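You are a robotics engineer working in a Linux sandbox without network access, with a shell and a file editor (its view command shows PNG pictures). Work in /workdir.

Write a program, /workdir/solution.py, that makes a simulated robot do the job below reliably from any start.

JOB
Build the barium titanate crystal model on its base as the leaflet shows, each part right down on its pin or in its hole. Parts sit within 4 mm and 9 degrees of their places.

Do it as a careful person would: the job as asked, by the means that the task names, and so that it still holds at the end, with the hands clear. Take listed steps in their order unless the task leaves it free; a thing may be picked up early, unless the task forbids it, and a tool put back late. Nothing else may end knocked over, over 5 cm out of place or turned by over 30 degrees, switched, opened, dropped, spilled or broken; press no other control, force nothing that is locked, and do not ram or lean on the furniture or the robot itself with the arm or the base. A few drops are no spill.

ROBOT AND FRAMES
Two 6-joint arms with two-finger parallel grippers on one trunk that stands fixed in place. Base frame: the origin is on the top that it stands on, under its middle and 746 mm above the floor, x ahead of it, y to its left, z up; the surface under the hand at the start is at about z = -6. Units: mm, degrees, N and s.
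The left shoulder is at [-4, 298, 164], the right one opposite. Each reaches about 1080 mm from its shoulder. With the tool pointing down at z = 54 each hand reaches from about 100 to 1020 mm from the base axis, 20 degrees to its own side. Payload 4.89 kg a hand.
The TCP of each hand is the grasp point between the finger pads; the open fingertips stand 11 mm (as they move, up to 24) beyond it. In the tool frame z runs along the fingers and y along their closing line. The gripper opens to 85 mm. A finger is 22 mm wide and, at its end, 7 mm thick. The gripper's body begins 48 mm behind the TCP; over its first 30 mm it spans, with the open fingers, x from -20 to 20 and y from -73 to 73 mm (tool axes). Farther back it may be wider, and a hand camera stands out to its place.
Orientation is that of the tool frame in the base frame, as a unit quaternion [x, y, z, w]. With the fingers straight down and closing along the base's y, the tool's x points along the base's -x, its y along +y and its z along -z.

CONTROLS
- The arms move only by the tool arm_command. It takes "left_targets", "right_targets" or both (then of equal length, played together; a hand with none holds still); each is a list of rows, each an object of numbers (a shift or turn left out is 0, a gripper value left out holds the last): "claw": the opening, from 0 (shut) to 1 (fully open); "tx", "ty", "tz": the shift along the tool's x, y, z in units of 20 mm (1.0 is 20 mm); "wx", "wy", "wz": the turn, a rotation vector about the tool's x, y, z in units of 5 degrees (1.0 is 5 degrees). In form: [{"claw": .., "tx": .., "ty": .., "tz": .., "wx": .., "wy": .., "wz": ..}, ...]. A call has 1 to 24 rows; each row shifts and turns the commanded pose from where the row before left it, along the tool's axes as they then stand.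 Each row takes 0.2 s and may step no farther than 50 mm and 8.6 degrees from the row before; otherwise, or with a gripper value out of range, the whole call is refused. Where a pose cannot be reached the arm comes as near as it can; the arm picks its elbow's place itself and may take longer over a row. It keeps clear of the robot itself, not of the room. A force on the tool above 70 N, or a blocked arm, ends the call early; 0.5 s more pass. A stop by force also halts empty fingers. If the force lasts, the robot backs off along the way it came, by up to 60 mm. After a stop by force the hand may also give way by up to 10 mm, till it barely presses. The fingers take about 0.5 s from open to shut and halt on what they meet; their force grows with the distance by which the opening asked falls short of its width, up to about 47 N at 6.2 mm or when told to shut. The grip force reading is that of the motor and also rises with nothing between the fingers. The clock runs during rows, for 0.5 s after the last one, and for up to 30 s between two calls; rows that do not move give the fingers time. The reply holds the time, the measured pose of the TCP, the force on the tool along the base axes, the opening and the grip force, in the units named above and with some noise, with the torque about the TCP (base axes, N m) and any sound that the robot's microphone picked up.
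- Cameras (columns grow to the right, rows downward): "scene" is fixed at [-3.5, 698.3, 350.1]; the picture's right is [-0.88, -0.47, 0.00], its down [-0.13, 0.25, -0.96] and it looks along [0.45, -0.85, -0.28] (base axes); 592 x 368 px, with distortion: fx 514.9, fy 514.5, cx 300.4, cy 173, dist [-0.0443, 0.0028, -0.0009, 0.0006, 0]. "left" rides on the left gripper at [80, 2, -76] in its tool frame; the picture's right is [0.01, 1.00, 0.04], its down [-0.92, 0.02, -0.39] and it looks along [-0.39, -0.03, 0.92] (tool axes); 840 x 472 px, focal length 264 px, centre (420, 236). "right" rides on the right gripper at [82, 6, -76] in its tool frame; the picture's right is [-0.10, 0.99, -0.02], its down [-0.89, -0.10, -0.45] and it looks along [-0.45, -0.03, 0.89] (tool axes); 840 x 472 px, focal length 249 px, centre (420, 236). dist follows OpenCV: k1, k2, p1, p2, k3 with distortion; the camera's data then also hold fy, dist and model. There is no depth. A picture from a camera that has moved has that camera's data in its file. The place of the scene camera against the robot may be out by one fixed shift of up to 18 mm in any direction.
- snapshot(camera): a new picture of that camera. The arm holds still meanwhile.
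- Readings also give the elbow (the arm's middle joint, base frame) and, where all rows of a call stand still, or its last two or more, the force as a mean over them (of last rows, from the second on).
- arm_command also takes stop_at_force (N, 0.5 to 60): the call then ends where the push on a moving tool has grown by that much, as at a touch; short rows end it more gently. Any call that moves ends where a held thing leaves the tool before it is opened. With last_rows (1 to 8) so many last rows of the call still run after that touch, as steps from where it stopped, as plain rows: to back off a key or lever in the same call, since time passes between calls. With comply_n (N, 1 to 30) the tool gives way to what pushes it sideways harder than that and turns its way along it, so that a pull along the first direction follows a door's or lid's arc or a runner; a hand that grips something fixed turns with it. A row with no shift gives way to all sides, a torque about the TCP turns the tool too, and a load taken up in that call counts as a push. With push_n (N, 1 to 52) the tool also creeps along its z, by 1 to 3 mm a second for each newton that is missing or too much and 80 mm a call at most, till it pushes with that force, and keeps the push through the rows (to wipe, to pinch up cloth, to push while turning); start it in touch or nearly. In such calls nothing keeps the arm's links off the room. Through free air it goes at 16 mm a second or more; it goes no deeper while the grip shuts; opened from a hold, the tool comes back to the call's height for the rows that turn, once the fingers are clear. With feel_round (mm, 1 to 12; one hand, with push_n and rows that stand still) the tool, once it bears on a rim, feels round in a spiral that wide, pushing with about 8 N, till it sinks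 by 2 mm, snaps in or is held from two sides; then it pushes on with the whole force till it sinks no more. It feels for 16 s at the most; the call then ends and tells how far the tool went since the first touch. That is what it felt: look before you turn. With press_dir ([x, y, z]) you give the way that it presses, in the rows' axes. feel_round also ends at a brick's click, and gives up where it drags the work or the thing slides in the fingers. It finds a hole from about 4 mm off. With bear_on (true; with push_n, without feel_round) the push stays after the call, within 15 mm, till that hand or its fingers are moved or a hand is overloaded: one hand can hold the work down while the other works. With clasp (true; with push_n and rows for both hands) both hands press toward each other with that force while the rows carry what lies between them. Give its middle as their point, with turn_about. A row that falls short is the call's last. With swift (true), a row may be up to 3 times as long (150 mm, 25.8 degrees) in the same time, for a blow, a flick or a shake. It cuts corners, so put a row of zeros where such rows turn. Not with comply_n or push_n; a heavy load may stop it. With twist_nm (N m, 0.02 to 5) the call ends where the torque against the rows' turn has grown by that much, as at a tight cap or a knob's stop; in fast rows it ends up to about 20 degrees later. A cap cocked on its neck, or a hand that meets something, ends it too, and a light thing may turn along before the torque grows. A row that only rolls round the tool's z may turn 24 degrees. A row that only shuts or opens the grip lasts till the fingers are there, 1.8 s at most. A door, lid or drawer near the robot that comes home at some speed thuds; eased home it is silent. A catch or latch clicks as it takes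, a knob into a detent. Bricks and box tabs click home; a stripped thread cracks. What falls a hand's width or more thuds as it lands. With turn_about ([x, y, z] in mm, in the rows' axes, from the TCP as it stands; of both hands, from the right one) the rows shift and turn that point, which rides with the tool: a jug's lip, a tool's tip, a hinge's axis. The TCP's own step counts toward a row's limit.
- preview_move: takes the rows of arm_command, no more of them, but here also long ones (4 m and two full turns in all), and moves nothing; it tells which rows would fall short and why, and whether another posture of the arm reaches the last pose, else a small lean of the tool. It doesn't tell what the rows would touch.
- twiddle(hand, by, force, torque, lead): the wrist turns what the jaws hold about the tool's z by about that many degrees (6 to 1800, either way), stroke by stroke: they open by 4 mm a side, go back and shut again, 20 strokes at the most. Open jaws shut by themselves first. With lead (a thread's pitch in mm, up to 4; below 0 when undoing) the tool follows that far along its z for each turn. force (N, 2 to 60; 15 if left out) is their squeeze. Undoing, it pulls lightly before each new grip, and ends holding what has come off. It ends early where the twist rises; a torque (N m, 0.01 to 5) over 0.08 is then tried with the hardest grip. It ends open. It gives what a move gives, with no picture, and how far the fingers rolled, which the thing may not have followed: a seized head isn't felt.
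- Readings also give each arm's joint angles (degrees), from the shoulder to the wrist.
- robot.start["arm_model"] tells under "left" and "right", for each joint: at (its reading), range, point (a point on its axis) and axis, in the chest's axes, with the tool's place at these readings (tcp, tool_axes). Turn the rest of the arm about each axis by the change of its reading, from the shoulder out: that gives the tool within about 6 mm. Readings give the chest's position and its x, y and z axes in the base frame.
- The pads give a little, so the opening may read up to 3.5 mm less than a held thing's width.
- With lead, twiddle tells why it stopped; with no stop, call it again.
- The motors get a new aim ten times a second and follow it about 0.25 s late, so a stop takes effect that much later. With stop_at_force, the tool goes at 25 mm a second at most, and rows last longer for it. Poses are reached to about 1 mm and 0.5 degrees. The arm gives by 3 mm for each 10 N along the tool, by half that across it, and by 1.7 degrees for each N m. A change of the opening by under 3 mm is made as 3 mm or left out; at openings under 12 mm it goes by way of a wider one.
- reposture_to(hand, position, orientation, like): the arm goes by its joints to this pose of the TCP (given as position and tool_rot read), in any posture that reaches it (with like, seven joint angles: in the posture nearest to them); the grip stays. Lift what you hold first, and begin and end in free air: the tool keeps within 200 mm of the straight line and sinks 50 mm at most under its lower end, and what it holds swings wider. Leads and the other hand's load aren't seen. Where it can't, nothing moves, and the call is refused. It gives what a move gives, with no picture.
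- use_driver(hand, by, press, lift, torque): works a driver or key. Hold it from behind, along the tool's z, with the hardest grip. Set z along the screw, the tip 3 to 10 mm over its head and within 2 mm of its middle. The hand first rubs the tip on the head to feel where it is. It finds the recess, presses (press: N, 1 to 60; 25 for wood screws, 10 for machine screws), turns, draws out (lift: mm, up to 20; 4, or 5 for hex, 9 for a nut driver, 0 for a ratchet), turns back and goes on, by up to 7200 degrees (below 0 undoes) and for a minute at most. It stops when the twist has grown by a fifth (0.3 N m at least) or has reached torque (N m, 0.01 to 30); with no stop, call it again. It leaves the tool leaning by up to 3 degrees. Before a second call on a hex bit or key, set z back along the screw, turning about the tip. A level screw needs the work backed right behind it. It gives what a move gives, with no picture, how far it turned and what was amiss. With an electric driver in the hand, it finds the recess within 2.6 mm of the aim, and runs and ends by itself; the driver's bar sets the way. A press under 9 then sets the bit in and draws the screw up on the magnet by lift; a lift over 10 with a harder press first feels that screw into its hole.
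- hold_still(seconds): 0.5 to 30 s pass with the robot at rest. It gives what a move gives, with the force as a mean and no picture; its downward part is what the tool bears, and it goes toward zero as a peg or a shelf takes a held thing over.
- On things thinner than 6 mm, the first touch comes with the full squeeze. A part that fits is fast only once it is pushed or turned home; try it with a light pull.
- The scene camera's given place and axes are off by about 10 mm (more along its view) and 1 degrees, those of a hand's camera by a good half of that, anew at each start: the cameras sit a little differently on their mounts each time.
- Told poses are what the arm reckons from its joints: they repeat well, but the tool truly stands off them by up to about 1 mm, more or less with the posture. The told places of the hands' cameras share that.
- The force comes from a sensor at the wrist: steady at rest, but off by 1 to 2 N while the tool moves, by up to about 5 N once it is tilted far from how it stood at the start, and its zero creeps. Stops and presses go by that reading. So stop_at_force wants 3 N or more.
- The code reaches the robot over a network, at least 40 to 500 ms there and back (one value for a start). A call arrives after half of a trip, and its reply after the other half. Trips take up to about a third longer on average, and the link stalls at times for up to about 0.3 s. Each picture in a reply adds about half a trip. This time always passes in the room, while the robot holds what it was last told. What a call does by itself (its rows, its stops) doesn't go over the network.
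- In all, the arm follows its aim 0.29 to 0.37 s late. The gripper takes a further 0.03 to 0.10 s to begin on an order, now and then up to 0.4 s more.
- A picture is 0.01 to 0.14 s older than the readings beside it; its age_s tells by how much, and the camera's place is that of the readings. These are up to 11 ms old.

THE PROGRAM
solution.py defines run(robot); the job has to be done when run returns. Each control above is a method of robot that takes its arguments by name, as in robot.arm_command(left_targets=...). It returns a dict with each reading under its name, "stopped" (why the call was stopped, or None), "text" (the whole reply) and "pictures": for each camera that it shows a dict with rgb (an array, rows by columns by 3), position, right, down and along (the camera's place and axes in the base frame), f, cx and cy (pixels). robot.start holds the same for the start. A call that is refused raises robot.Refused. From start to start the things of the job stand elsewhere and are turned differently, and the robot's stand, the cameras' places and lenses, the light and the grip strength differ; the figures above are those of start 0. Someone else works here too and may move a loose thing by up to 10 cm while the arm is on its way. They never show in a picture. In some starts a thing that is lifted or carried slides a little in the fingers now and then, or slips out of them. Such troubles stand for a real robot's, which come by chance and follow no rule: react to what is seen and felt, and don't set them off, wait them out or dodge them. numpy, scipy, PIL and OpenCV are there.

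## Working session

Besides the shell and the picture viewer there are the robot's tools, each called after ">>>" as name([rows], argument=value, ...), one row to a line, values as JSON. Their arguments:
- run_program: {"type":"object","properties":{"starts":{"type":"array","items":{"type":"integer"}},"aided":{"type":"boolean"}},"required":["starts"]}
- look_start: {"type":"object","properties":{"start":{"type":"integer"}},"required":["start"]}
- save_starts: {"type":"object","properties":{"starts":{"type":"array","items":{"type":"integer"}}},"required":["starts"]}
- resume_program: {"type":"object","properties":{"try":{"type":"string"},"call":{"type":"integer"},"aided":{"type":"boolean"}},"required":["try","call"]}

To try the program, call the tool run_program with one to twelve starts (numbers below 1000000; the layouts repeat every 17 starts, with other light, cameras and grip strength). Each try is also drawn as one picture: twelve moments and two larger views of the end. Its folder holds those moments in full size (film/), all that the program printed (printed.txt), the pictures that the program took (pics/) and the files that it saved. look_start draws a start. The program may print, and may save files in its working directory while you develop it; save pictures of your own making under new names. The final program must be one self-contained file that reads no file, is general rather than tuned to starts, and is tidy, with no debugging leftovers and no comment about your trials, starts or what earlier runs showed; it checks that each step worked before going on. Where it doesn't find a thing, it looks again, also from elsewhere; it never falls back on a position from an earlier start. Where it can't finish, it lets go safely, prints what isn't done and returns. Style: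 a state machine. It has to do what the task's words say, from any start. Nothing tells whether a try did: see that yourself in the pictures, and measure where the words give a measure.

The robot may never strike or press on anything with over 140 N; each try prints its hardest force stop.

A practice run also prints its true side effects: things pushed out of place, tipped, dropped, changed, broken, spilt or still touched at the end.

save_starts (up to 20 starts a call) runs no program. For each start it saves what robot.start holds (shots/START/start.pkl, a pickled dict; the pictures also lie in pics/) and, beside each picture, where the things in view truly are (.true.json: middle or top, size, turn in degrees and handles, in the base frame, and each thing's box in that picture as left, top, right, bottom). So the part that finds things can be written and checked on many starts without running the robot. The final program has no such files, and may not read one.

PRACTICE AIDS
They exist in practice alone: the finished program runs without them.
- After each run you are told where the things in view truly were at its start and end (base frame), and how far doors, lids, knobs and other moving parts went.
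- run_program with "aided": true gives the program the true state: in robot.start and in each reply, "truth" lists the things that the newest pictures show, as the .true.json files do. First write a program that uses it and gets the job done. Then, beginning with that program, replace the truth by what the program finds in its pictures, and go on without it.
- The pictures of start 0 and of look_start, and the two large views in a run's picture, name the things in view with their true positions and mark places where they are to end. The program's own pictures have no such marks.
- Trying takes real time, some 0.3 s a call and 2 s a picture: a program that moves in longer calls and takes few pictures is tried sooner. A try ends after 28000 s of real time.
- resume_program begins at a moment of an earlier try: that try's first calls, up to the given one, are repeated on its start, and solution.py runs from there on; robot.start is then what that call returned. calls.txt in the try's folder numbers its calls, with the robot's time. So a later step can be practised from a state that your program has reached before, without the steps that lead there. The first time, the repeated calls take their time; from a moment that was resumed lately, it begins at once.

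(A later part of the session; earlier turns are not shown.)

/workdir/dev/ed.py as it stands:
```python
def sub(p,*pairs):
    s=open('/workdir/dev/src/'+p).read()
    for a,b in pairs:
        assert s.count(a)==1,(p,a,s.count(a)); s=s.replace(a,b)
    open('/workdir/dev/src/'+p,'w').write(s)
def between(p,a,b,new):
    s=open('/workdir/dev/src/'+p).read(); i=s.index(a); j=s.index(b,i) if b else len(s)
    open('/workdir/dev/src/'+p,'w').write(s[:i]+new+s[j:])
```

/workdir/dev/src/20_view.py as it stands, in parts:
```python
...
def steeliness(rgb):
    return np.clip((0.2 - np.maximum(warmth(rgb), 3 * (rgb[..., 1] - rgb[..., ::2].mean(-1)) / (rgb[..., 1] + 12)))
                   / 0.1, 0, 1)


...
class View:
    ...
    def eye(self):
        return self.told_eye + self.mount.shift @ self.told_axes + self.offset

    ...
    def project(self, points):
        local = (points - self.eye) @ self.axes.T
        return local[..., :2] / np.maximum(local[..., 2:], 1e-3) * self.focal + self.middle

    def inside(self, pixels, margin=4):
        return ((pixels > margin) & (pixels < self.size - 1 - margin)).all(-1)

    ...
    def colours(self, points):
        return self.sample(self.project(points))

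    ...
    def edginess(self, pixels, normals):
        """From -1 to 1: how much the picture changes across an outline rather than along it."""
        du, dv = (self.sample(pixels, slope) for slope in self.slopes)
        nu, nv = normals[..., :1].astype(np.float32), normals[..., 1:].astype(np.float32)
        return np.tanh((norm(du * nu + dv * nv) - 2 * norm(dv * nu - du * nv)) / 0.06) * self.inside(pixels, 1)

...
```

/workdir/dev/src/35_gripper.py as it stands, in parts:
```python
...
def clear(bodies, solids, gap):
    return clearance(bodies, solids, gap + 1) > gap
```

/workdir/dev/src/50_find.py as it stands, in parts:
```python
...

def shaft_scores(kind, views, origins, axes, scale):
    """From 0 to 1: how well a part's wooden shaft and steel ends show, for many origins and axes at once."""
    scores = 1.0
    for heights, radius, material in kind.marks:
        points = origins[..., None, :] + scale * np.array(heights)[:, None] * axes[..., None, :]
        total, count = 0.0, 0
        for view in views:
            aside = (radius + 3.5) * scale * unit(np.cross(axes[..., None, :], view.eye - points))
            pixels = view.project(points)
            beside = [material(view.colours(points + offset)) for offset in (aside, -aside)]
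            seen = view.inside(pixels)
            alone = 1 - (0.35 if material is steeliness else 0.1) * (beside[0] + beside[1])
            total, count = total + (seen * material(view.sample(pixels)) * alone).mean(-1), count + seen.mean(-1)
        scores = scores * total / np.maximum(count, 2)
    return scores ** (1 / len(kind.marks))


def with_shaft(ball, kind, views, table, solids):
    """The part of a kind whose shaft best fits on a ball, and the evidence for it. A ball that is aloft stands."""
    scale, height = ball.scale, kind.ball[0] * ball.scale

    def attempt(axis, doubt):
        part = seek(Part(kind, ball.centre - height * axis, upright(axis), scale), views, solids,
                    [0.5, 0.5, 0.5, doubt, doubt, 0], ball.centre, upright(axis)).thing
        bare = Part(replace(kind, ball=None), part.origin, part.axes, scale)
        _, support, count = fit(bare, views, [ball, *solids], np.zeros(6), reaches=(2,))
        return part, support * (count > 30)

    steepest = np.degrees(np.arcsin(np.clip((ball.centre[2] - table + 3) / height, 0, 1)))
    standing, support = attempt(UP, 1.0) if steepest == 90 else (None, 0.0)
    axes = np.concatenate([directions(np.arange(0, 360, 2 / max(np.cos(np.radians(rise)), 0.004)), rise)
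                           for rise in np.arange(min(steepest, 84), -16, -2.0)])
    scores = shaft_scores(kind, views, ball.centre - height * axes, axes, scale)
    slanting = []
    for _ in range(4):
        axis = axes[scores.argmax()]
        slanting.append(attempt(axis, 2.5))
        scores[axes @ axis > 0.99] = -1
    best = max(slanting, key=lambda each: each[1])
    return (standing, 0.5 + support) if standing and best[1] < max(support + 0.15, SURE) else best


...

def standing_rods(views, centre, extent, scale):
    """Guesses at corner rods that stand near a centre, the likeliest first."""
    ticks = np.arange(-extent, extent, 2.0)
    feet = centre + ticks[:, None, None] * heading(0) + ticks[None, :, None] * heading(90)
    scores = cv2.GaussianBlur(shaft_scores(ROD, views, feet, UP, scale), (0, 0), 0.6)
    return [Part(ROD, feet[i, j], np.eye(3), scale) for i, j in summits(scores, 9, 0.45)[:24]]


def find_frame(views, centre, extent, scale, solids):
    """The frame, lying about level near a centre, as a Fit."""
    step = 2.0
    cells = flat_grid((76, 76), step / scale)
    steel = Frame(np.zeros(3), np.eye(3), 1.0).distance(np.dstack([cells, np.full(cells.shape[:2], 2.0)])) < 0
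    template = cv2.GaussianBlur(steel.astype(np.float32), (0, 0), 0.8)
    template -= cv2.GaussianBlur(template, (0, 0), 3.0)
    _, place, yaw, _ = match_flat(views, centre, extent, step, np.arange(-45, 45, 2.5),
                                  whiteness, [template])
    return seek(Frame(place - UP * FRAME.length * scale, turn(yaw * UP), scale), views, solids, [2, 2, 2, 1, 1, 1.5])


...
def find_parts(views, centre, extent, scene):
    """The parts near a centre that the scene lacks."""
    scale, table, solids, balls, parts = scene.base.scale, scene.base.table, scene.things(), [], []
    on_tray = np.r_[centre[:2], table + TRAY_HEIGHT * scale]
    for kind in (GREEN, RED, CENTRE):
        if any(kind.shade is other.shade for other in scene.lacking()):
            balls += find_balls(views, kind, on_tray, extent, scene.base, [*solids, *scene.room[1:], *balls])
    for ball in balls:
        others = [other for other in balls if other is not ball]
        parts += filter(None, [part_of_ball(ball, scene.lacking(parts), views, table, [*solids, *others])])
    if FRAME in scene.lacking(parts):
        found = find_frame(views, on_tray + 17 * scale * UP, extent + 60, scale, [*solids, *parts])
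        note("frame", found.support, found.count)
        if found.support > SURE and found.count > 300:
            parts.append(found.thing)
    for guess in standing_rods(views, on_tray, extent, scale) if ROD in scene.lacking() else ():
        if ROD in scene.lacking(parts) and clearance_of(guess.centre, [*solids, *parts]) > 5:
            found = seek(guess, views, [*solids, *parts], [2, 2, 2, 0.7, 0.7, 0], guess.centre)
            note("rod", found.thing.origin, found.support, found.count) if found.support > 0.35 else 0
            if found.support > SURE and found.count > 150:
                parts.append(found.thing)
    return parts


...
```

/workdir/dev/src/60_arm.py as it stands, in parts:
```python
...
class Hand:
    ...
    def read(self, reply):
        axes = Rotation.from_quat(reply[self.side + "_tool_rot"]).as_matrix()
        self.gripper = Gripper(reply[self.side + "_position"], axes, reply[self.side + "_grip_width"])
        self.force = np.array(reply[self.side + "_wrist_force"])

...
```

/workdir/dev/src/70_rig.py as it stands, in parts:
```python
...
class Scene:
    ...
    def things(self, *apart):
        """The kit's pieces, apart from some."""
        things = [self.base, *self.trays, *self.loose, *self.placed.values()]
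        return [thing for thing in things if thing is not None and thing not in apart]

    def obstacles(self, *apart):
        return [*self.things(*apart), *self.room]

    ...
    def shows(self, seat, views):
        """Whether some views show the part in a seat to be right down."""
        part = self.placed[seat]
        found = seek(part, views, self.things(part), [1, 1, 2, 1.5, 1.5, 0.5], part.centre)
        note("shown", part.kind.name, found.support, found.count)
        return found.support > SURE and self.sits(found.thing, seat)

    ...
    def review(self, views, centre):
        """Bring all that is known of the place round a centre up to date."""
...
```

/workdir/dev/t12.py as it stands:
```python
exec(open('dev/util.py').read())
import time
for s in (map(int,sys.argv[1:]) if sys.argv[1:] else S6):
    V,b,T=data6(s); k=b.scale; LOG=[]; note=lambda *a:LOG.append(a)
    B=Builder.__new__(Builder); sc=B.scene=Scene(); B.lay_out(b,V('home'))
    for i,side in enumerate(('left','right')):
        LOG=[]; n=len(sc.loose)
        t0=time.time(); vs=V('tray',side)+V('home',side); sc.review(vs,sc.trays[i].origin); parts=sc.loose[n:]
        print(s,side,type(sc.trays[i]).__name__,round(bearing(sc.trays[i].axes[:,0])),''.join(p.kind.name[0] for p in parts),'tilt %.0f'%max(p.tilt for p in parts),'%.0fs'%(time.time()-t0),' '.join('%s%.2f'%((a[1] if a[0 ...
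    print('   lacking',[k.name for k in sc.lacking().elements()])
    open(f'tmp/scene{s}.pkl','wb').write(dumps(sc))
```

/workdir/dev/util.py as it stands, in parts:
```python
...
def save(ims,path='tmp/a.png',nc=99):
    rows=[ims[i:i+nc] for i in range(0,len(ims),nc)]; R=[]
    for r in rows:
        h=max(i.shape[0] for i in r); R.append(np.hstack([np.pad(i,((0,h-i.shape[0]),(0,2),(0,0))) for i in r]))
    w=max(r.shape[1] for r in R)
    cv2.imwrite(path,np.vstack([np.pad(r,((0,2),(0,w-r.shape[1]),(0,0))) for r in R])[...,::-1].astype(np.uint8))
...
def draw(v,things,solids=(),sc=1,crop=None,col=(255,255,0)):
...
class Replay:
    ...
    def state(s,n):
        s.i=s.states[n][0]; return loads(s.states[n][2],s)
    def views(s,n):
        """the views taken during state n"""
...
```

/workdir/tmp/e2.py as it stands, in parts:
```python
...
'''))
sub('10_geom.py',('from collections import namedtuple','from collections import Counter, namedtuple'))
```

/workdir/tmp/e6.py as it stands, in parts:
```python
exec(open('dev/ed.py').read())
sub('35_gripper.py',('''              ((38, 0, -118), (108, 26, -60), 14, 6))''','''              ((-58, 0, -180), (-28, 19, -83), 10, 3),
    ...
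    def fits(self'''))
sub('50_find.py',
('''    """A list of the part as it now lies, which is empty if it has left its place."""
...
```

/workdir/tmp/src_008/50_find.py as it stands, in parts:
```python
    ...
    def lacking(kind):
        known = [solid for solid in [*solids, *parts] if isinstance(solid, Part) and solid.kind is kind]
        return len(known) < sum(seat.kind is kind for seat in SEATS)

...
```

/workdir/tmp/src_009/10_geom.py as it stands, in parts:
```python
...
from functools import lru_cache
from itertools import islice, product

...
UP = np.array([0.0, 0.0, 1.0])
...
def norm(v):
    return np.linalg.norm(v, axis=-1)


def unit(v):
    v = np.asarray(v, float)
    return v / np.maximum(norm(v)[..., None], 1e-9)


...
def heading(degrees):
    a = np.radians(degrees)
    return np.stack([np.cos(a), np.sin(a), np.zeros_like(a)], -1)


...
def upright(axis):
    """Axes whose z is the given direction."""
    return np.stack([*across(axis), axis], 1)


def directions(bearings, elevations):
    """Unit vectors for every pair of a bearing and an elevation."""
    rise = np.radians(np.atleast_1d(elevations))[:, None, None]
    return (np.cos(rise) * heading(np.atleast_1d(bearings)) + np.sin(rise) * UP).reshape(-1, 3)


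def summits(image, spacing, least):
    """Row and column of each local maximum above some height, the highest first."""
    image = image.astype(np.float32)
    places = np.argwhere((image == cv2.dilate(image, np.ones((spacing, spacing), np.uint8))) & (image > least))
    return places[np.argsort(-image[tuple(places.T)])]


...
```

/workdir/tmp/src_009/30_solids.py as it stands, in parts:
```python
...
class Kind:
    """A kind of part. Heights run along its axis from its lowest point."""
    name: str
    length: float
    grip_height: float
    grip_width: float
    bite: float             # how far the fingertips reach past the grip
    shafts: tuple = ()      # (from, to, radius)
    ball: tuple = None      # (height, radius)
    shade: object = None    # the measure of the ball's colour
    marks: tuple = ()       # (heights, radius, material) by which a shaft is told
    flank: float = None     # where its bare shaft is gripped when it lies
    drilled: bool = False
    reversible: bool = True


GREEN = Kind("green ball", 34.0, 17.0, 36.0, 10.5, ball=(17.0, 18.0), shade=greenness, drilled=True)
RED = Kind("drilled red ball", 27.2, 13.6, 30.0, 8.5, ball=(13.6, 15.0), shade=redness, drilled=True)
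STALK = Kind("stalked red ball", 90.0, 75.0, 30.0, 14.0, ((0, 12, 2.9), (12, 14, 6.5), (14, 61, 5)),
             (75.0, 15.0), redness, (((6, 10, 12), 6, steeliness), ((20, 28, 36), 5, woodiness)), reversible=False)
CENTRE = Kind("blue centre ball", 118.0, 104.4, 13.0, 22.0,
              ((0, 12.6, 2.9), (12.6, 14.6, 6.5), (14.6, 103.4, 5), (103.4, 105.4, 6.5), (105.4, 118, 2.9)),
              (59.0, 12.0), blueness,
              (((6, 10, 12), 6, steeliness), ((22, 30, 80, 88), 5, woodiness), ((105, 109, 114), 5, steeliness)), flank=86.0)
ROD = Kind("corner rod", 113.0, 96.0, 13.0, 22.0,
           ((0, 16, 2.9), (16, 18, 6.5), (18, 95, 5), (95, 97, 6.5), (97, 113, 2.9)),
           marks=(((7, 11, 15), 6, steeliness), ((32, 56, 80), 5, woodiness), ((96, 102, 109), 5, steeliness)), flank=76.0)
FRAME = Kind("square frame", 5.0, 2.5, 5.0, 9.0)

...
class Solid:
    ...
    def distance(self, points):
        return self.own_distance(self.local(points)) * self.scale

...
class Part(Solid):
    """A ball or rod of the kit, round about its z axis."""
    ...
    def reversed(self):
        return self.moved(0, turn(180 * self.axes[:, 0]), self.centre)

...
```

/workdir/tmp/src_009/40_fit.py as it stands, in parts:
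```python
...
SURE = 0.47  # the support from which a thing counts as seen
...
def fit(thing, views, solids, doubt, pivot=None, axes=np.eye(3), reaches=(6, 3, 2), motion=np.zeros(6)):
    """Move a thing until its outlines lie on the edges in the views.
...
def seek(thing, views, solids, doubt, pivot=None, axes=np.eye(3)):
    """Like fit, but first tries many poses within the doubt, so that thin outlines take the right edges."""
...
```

View /workdir/tmp/a.png

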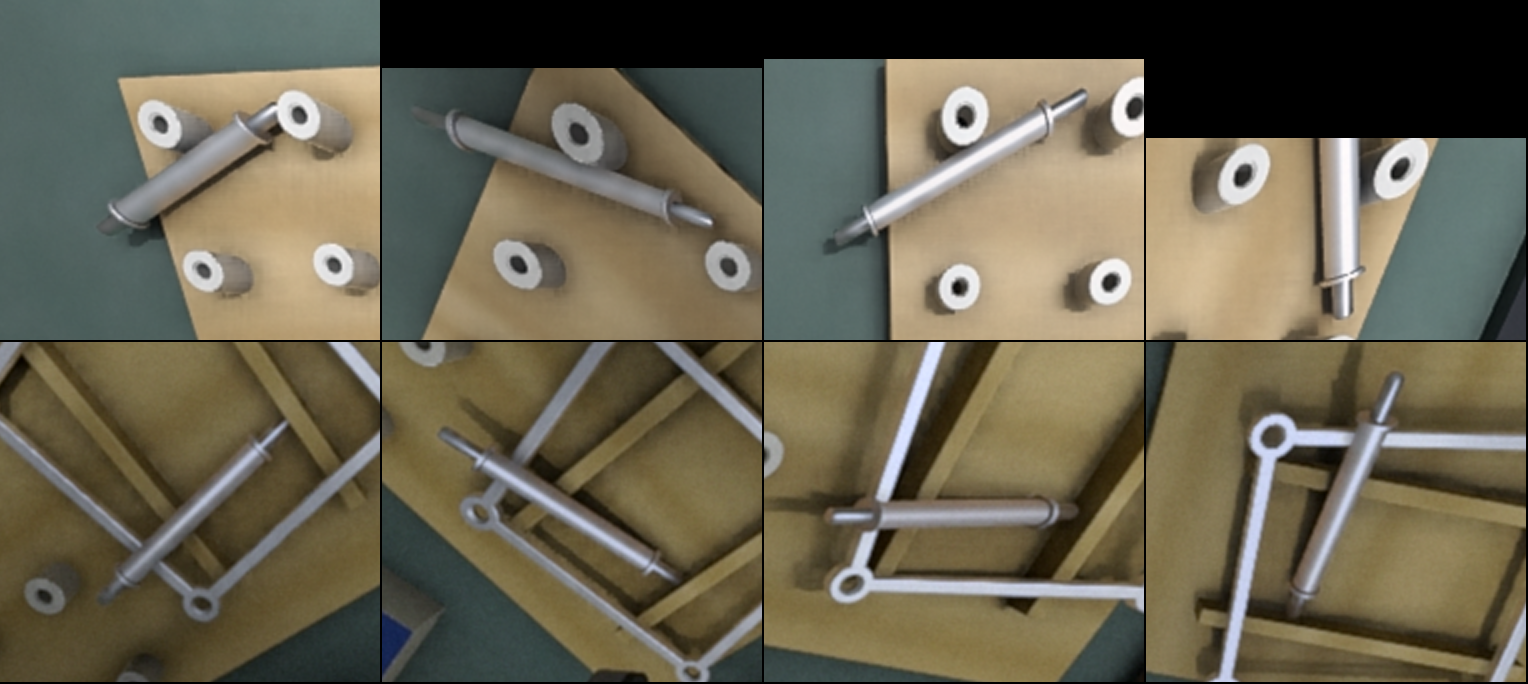

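```bash
cd /workdir && cp -r dev/src tmp/src_010b && cat > tmp/e7.py <<'E'
exec(open('dev/ed.py').read())
between('30_solids.py','GREEN = Kind(','FRAME = Kind','''GREEN = Kind("green ball", 34.0, 17.0, 36.0, 10.5, ball=(17.0, 18.0), shade=greenness, drilled=True)
RED = Kind("drilled red ball", 27.2, 13.6, 30.0, 8.5, ball=(13.6, 15.0), shade=redness, drilled=True)
STALK = Kind("stalked red ball", 90.0, 75.0, 30.0, 14.0, ((0, 12, 2.9), (12, 14, 6.5), (14, 61, 5)),
             ball=(75.0, 15.0), shade=redness, reversible=False)
CENTRE = Kind("blue centre ball", 118.0, 104.4, 13.0, 22.0,
              ((0, 12.6, 2.9), (12.6, 14.6, 6.5), (14.6, 103.4, 5), (103.4, 105.4, 6.5), (105.4, 118, 2.9)),
              ball=(59.0, 12.0), shade=blueness, flank=86.0)
ROD = Kind("corner rod", 113.0, 96.0, 13.0, 22.0,
           ((0, 16, 2.9), (16, 18, 6.5), (18, 95, 5), (95, 97, 6.5), (97, 113, 2.9)), flank=76.0)
''')
sub('30_solids.py',('''    marks: tuple = ()       # (heights, radius, material) by which a shaft is told
''',''))
between('50_find.py','def shaft_scores','def with_shaft','''def flanks(views, points, axes, radii):
    """From 0 to 1: how well both sides of a round shaft show at points on its axis."""
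    total, count = 0.0, 0
    for view in views:
        aside = np.asarray(radii)[..., None] * unit(np.cross(axes, view.eye - points))
        pixels, normals = view.normals(points + aside, axes, aside)
        both = view.edginess(pixels, normals), view.edginess(view.project(points - aside), normals)
        total, count = total + np.minimum(*both).clip(0), count + view.inside(pixels)
    return total / np.maximum(count, 3)


def shaft_scores(kind, views, origins, axes, scale):
    """From 0 to 1: how well a part's shaft and pins show, for many origins and axes at once."""
    heights, radii = np.array([(height, radius) for low, high, radius in kind.shafts
                               for height in np.arange(low + 4, high - 2, 13 if radius > 4 else 4)]).T
    axes = axes[..., None, :]
    return flanks(views, origins[..., None, :] + scale * heights[:, None] * axes, axes, scale * radii).mean(-1)


''')
between('50_find.py','def standing_rods','def find_frame','''def standing_rods(views, ground, scale):
    """Guesses at corner rods that stand on a grid of points, the likeliest first."""
    scores = cv2.GaussianBlur(shaft_scores(ROD, views, ground + UP, UP, scale), (0, 0), 0.6)
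    for cell in summits(scores, 9, 0.05)[:16]:
        yield Part(ROD, ground[tuple(cell)], np.eye(3), scale)


def fallen_rods(views, ground, scale, solids):
    """Guesses at corner rods that lie or lean over a grid of points, from where a piece of steel shaft shows."""
    points = (ground.reshape(-1, 1, 3) + np.array([6, 11, 16, 21, 27, 34, 42])[:, None] * UP).reshape(-1, 3)
    points = points[np.mean([steeliness(view.colours(points)) for view in views], 0) > 0.45]
    scores = np.max([flanks(views, points, axis, 5 * scale) for axis in directions(np.arange(0, 180, 15), 0)], 0)
    points = points[np.argsort(-scores)[:2000]]
    points, guesses = points[np.min([solid.distance(points) for solid in solids], 0) > 2.5], []
    axes = directions(np.arange(0, 180, 3), np.arange(-52, 53, 4))[:, None]
    while len(points) and len(guesses) < 40:
        line = points[0] + np.arange(-30, 31, 10)[:, None] * axes
        axis = axes[flanks(views, line, axes, 5 * scale).mean(1).argmax(), 0]
        origins = points[0] - np.arange(18, 96, 2)[:, None] * scale * axis
        scores = shaft_scores(ROD, views, origins, axis, scale)
        guesses.append((scores.max(), Part(ROD, origins[scores.argmax()], upright(axis), scale)))
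        points = points[norm(points - points[0]) > 12]
    note("fallen", *(f"{score:.2f}" for score, _ in sorted(guesses, key=lambda each: -each[0])[:8]))
    yield from (rod for _, rod in sorted(guesses, key=lambda guess: -guess[0])[:8])


''')
between('50_find.py','    for guess in standing_rods','    return parts','''    ticks = np.arange(-extent, extent, 1.7)
    ground = scene.ground(centre + ticks[:, None, None] * heading(0) + ticks[:, None] * heading(90))
    guesses = chain(standing_rods(views, ground, scale), fallen_rods(views, ground, scale, [*scene.obstacles(), *parts]))
    while ROD in scene.lacking(parts) and (guess := next(guesses, None)):
        if clear([guess], [*scene.obstacles(), *parts], -8):
            found = seek(guess, views, [*solids, *parts], [1.5, 1.5, 3, 1.5, 1.5, 0], guess.centre, guess.axes)
            pins = [outline_support(found.thing, shafts, views, [*solids, *parts]) for shafts in (ROD.shafts[:2], ROD.shafts[3:])]
            note("rod", found.thing.centre, found.thing.tilt, np.array(pins), found.support, found.count) if found.support > 0.35 else 0
            if found.support > SURE and found.count > 120:
                parts.append(found.thing if found.thing.tilt < 90 else found.thing.reversed())
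''')
sub('50_find.py',('''        bare = Part(replace(kind, ball=None), part.origin, part.axes, scale)
        _, support, count = fit(bare, views, [ball, *solids], np.zeros(6), reaches=(2,))
        return part, support * (count > 30)
''','''        return part, outline_support(part, kind.shafts, views, solids)
'''),
('def with_shaft','''def outline_support(part, shafts, views, solids):
    """The share that shows of the outline of some pieces of a part's shaft."""
    pieces = Part(replace(part.kind, shafts=shafts, ball=None), part.origin, part.axes, part.scale)
    _, support, count = fit(pieces, views, [part, *solids], np.zeros(6), reaches=(2,))
    return support * min(count / 30, 1)


def with_shaft'''))
sub('10_geom.py',('import islice, product','import chain, islice, product'))
E
python tmp/e7.py; cat > dev/rv.py <<'E'
exec(open('dev/util.py').read())
import time
# replay surveys: rv.py run n [n...]
note=lambda *a:print('  ',*['%.2f'%x if isinstance(x,float) else x for x in a]) if a[0] not in('tray','offset','follow base') else 0
R=Replay('runs/'+sys.argv[1])
for n in map(int,sys.argv[2:]):
    vs=R.views(n); b=R.state(n); sc=b.scene; t=time.time(); sc.review(vs,b.to_survey[0]); print(n,b.to_survey[0],[k.name for k in sc.lacking().elements()],'%.0fs'%(time.time()-t))
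save([draw(v,sc.loose,sc.things(),sc=.9)[::-1,::-1] for v in vs],nc=2)
E
python dev/rv.py 010_start0 156 157 158 159 160 161 162 163 164 > tmp/o1.txt 2>&1 & python dev/rv.py 010_start8 140 141 142 143 144 145 146 147 148 > tmp/o2.txt 2>&1; wait; cat tmp/o1.txt tmp/o2.txt | cut -c1-110 | head -90
```

```text
   fallen 0.62 0.59 0.58 0.57 0.56 0.56 0.51 0.44
   rod [496.6  -17.59   1.98] 86.40 [0.38 0.35] 0.44 469
   rod [492.74  27.1    4.2 ] 88.53 [0.39 0.31] 0.39 498
   rod [491.52  73.25   4.08] 88.50 [0.37 0.35] 0.40 510
   rod [495.68   0.12   2.52] 86.37 [0.3  0.33] 0.41 498
   rod [491.64  71.87   3.96] 88.16 [0.38 0.37] 0.39 511
   rod [492.36  43.67   4.05] 89.08 [0.33 0.39] 0.41 502
   rod [490.53   1.57   6.91] 85.46 [0.38 0.3 ] 0.41 496
   rod [491.25  63.75   4.4 ] 96.75 [0.31 0.32] 0.45 505
156 [312.11 171.79   3.92] ['corner rod'] 18s
   fallen 0.63 0.60 0.59 0.58 0.57 0.52 0.51 0.51
   rod [ 262.06 -455.38    9.3 ] 89.07 [0.52 0.36] 0.59 437
157 [ 341.46 -351.01    3.92] [] 12s
   rod [504.11 -63.    51.25] 2.03 [0.27 0.3 ] 0.40 372
   fallen 0.75 0.72 0.61 0.61 0.56 0.49 0.47 0.43
   rod [ 501.84 -241.16    5.63] 89.32 [0.15 0.29] 0.41 396
   rod [ 503.45 -241.39    3.44] 86.20 [0.3  0.28] 0.48 398
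158 [344.36 -84.9   15.  ] [] 11s
   fallen 0.50 0.50 0.47 0.47 0.46 0.45 0.45 0.45
   rod [198.47 184.77  -2.08] 94.81 [0.47 0.18] 0.38 301
159 [144.36  45.1   -5.49] ['corner rod'] 20s
   rod [ 334.85 -139.35   66.75] 0.98 [0.5  0.22] 0.41 333
   fallen 0.62 0.59 0.55 0.54 0.53 0.52 0.51 0.50
160 [ 144.36 -214.9    -5.49] ['corner rod'] 11s
   rod [496.37  68.81  46.22] 1.93 [0.29 0.  ] 0.45 113
   fallen 0.42 0.39 0.34 0.32 0.30 0.30 0.28 0.27
   rod [494.86  70.32   9.93] 72.56 [0.03 0.28] 0.43 239
161 [534.36 235.1   -5.49] ['corner rod'] 11s
   rod [ 503.08 -228.39   47.4 ] 1.52 [0.41 0.11] 0.35 248
   rod [ 503.62 -237.5    48.12] 1.48 [0.45 0.25] 0.37 238
   fallen 0.54 0.53 0.53 0.51 0.49 0.46 0.46 0.46
   rod [ 343.15 -226.82   20.82] 106.79 [0.45 0.42] 0.47 238
   rod [ 364.26 -254.93   45.88] 94.60 [0.26 0.43] 0.38 354
   rod [ 334.34 -339.7    11.76] 91.00 [0.3  0.33] 0.36 348
   rod [ 345.61 -344.95   30.46] 94.01 [0.36 0.35] 0.36 465
162 [ 534.36 -404.9    -5.49] ['corner rod'] 12s
   fallen 0.47 0.47 0.41 0.40 0.34 0.34 0.33 0.33
163 [344.36 395.1   -5.49] ['corner rod'] 10s
   fallen 0.59 0.59 0.55 0.55 0.50 0.49 0.47 0.46
   rod [ 256.35 -440.88    8.55] 94.64 [0.25 0.23] 0.42 450
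   rod [ 262.09 -455.3     9.34] 88.42 [0.62 0.47] 0.64 488
164 [ 344.36 -564.9    -5.49] [] 8s
   fallen 0.60 0.50 0.46 0.43 0.41 0.41 0.41 0.38
   rod [487.68 -54.13   2.39] 93.86 [0.34 0.4 ] 0.45 444
   rod [486.78 -16.7    3.18] 83.07 [0.35 0.25] 0.36 497
   rod [484.98 -93.6    6.55] 79.28 [0.24 0.37] 0.37 377
   rod [487.97 -28.21   2.37] 84.37 [0.28 0.2 ] 0.38 481
140 [330.4  126.14   3.91] ['corner rod'] 13s
   fallen 0.55 0.54 0.54 0.53 0.50 0.46 0.46 0.46
   rod [ 328.13 -361.06   14.12] 104.65 [0.22 0.03] 0.43 389
   rod [ 328.34 -363.98   13.96] 106.13 [0.22 0.38] 0.44 403
   rod [ 328.07 -393.13   18.55] 95.74 [0.2  0.43] 0.38 487
   rod [ 358.4  -350.85    9.99] 84.91 [0.39 0.33] 0.36 291
   rod [ 242.52 -343.1    11.4 ] 97.38 [0.33 0.22] 0.38 325
141 [ 288.   -408.37    3.91] ['corner rod'] 12s
   rod [ 486.96 -132.98   51.31] 2.00 [0.27 0.17] 0.36 445
   rod [ 325.77 -340.23   56.83] 1.66 [0.23 0.14] 0.47 138
142 [ 340.55 -148.62   14.72] [] 2s
   fallen 0.48 0.46 0.43 0.43 0.43 0.42 0.41 0.41
   rod [221.17  29.32  -3.19] 83.98 [0.15 0.31] 0.39 429
   rod [221.83  54.94  -0.  ] 101.48 [0.15 0.44] 0.42 348
143 [140.55 -18.62  -5.48] ['corner rod'] 19s
   rod [ 109.04 -122.26   50.36] 0.71 [0.23 0.13] 0.37 52
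   rod [ 257.9  -416.2    57.86] 1.47 [0.13 0.37] 0.40 108
   rod [ 119.19 -106.97   48.64] 0.37 [0.   0.03] 1.00 1
   rod [  99.73 -111.83   50.28] 0.87 [0.34 0.  ] 0.38 47
   fallen 0.48 0.47 0.47 0.46 0.46 0.46 0.45 0.44
   rod [ 314.46 -350.85   35.46] 46.39 [0.41 0.23] 0.36 243
   rod [ 321.62 -371.8    26.97] 130.46 [0.26 0.13] 0.41 222
144 [ 140.55 -278.62   -5.48] ['corner rod'] 16s
   fallen 0.28 0.26 0.26 0.24 0.23 0.17 0.16 0.15
145 [530.55 171.38  -5.48] ['corner rod'] 7s
   rod [ 361.32 -404.98   59.36] 1.05 [0.41 0.43] 0.40 126
   fallen 0.44 0.33 0.31 0.31 0.30 0.29 0.29 0.29
   rod [ 488.36 -250.51    1.16] 92.23 [0.38 0.11] 0.37 478
146 [ 530.55 -468.62   -5.48] ['corner rod'] 12s
   fallen 0.37 0.36 0.34 0.33 0.33 0.33 0.32 0.31
   rod [345.29 257.34  -2.5 ] 93.79 [0.22 0.23] 0.54 186
147 [340.55 331.38  -5.48] [] 10s
   fallen 0.39 0.38 0.37 0.37 0.37 0.37 0.36 0.36
148 [ 340.55 -628.62   -5.48] ['corner rod'] 10s
```

```bash
cd /workdir; (python dev/t12.py 1 3 4 5 6 8 > tmp/o1.txt 2>&1 & python dev/t12.py 9 10 11 13 15 16 > tmp/o2.txt 2>&1; wait); cat tmp/o1.txt tmp/o2.txt | grep -v "lacking \[\]" | grep -E "RodT|lacking" | sed -E 's/ d0\.[0-9]+//g' | cut -c1-150
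```

```text
(no output)
```

```bash
cd /workdir && tail -4 tmp/o1.txt | cut -c1-200; sed -i "s/for a in LOG if a\[0\]!='evidence' or a\[1\]\[0\]!='g'/for a in LOG if a[0]!='fallen' and (a[0]!='evidence' or a[1][0]!='g')/" dev/t12.py; sed -i '2a fallen_rods=lambda *a:[]' dev/t12.py; grep -n unseen dev/src/*.py; (python dev/t12.py 1 3 4 5 6 8 > tmp/o1.txt 2>&1 & python dev/t12.py 9 10 11 13 15 16 > tmp/o2.txt 2>&1; wait); cat tmp/o1.txt tmp/o2.txt | grep -v "lacking \[\]" | sed -E 's/ d0\.[0-9]+//g' | cut -c1-150
```

```text
  File "/workdir/dev/t12.py", line 9, in <genexpr>
    print(s,side,type(sc.trays[i]).__name__,round(bearing(sc.trays[i].axes[:,0])),''.join(p.kind.name[0] for p in parts),'tilt %.0f'%max(p.tilt for p in parts),'%.0fs'%(time.time()-t0),' '.join('%s%.2
                                                                                                                                                                                                  ~~~~~~
TypeError: must be real number, not str
dev/src/70_rig.py:19:        """The space over the trays, as long as a part may stand there unseen."""
dev/src/90_job.py:75:        scene.unseen = [Box(tray.origin, tray.axes, [*(Tray.HALF + 5), 122]) for tray in scene.trays]
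1 left RodTray -175 sssssc tilt 2 9s t0.72 s1.08 s1.02 s1.12 s1.04 f0.92 r0.64
1 right BallTray -9 ggggggggddb tilt 4 7s t0.69 b1.32 r0.38
   lacking ['corner rod', 'corner rod', 'corner rod']
3 left BallTray -6 ggggggggddb tilt 2 9s t0.66 s0.19 s0.33 b1.16 f0.10
3 right RodTray 179 ssssscc tilt 2 8s t0.76 s1.19 s0.95 s1.02 s1.18 f0.88 r0.67 r0.73
   lacking ['corner rod', 'corner rod']
4 left BallTray -4 ggggggggddb tilt 2 11s t0.68 s0.17 s0.18 b1.26 f0.21 r0.36
4 right RodTray 175 sssscc tilt 1 8s t0.78 s1.22 s1.04 s1.03 f0.84 r0.61 r0.73
   lacking ['stalked red ball', 'corner rod', 'corner rod']
5 left RodTray 9 ssssscccc tilt 1 8s t0.79 s1.06 s0.96 s1.14 s1.25 f0.92 r0.62 r0.76 r0.67 r0.66
5 right BallTray -171 ggggggggddb tilt 3 6s t0.69 b1.22
6 left RodTray 1 sssssc tilt 2 11s t0.78 s1.04 s0.98 s1.12 s1.07 f0.93 r0.54
6 right BallTray 175 ggggggggddb tilt 4 11s t0.72 b1.23 r0.40 r0.40 r0.43
   lacking ['corner rod', 'corner rod', 'corner rod']
8 left BallTray 4 ggggggggddb tilt 2 9s t0.73 s0.13 s0.43 b1.22 f0.14
8 right RodTray 171 sssscc tilt 1 7s t0.70 s0.94 s1.17 s1.20 f0.86 r0.67 r0.58 r0.37
   lacking ['stalked red ball', 'corner rod', 'corner rod']
9 left BallTray 1 ggggggggddb tilt 2 9s t0.70 s0.15 s0.20 b1.20 f0.14 r0.36 r0.39
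9 right RodTray -167 ssssscc tilt 1 8s t0.82 s0.98 s0.63 s1.24 s1.03 f0.89 r0.68 r0.43 r0.73
   lacking ['corner rod', 'corner rod']
10 left RodTray 173 sssssc tilt 1 8s t0.82 s1.05 s0.96 s1.22 s1.24 f0.86 r0.42 r0.66
10 right BallTray -3 ggggggggddb tilt 2 7s t0.81 b1.27 r0.36 r0.41
   lacking ['corner rod', 'corner rod', 'corner rod']
11 left RodTray 8 sssssccc tilt 1 11s t0.75 s1.17 s1.17 s1.05 s1.03 f0.91 r0.78 r0.75 r0.63
11 right BallTray -180 ggggggggddb tilt 2 9s t0.66 b1.27
   lacking ['corner rod']
13 left BallTray -10 ggggggggddb tilt 3 10s t0.70 s0.26 s0.15 b1.19 f0.14
13 right RodTray -175 ssssscc tilt 2 8s t0.79 s0.96 s1.19 s1.13 s1.19 f0.88 r0.82 r0.38 r0.79
   lacking ['corner rod', 'corner rod']
15 left RodTray -2 sssssc tilt 1 10s t0.81 s1.26 s1.03 s1.12 s1.14 f0.91 r0.64
15 right BallTray 172 ggggggggddb tilt 4 9s t0.70 b1.21
   lacking ['corner rod', 'corner rod', 'corner rod']
16 left BallTray -13 ggggggggddb tilt 2 11s t0.73 s0.14 s0.20 b1.20 f0.15
16 right RodTray 176 ssssscc tilt 2 8s t0.82 s1.11 s0.98 s1.04 s1.08 f0.97 r0.67 r0.71
   lacking ['corner rod', 'corner rod']
```

```bash
cd /workdir && ls && ls dev dev/src tmp | head -150 && wc -l dev/src/*.py
```

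```text
dev
pics
runs
shots
solution.py
start0
tmp
dev:
base.py
build.py
cal0.py
cal1.py
devtail.py
ed.py
fake.py
hand0.py
mont.py
rv.py
show6.py
src
stats.py
t1.py
t10.py
t11.py
t12.py
t13.py
t14.py
t15.py
t16.py
t17.py
t18.py
t19.py
t2.py
t20.py
t3.py
t4.py
t5.py
t6.py
t7.py
t8.py
t9.py
util.py
v1.py

dev/src:
10_geom.py
20_view.py
30_solids.py
35_gripper.py
40_fit.py
50_find.py
60_arm.py
70_rig.py
80_grasp.py
90_job.py

tmp:
a.png
b.png
b11.pkl
c.png
cal0.pkl
cal6.pkl
e1.py
e2.py
e3.py
e4.py
e5.py
e6.py
e7.py
fake.log
fake1.txt
fake10.txt
fake11.txt
fake13.txt
fake15.txt
fake16.txt
fake3.txt
fake4.txt
fake5.txt
fake6.txt
fake8.txt
fake9.txt
h_side.py
o1.txt
o2.txt
ov0.png
ov12.png
ov15.png
ov3.png
ov6.png
ov9.png
parts9.pkl
sc.png
scene1.pkl
scene10.pkl
scene11.pkl
scene13.pkl
scene15.pkl
scene16.pkl
scene3.pkl
scene4.pkl
scene5.pkl
scene6.pkl
scene8.pkl
scene9.pkl
scenes.pkl
src_008
src_009
src_010b
t.py
t12.log
tray6.pkl
tray7.pkl
  100 dev/src/10_geom.py
  142 dev/src/20_view.py
  299 dev/src/30_solids.py
   97 dev/src/35_gripper.py
  156 dev/src/40_fit.py
  285 dev/src/50_find.py
  155 dev/src/60_arm.py
  274 dev/src/70_rig.py
  122 dev/src/80_grasp.py
  340 dev/src/90_job.py
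 1970 total
```

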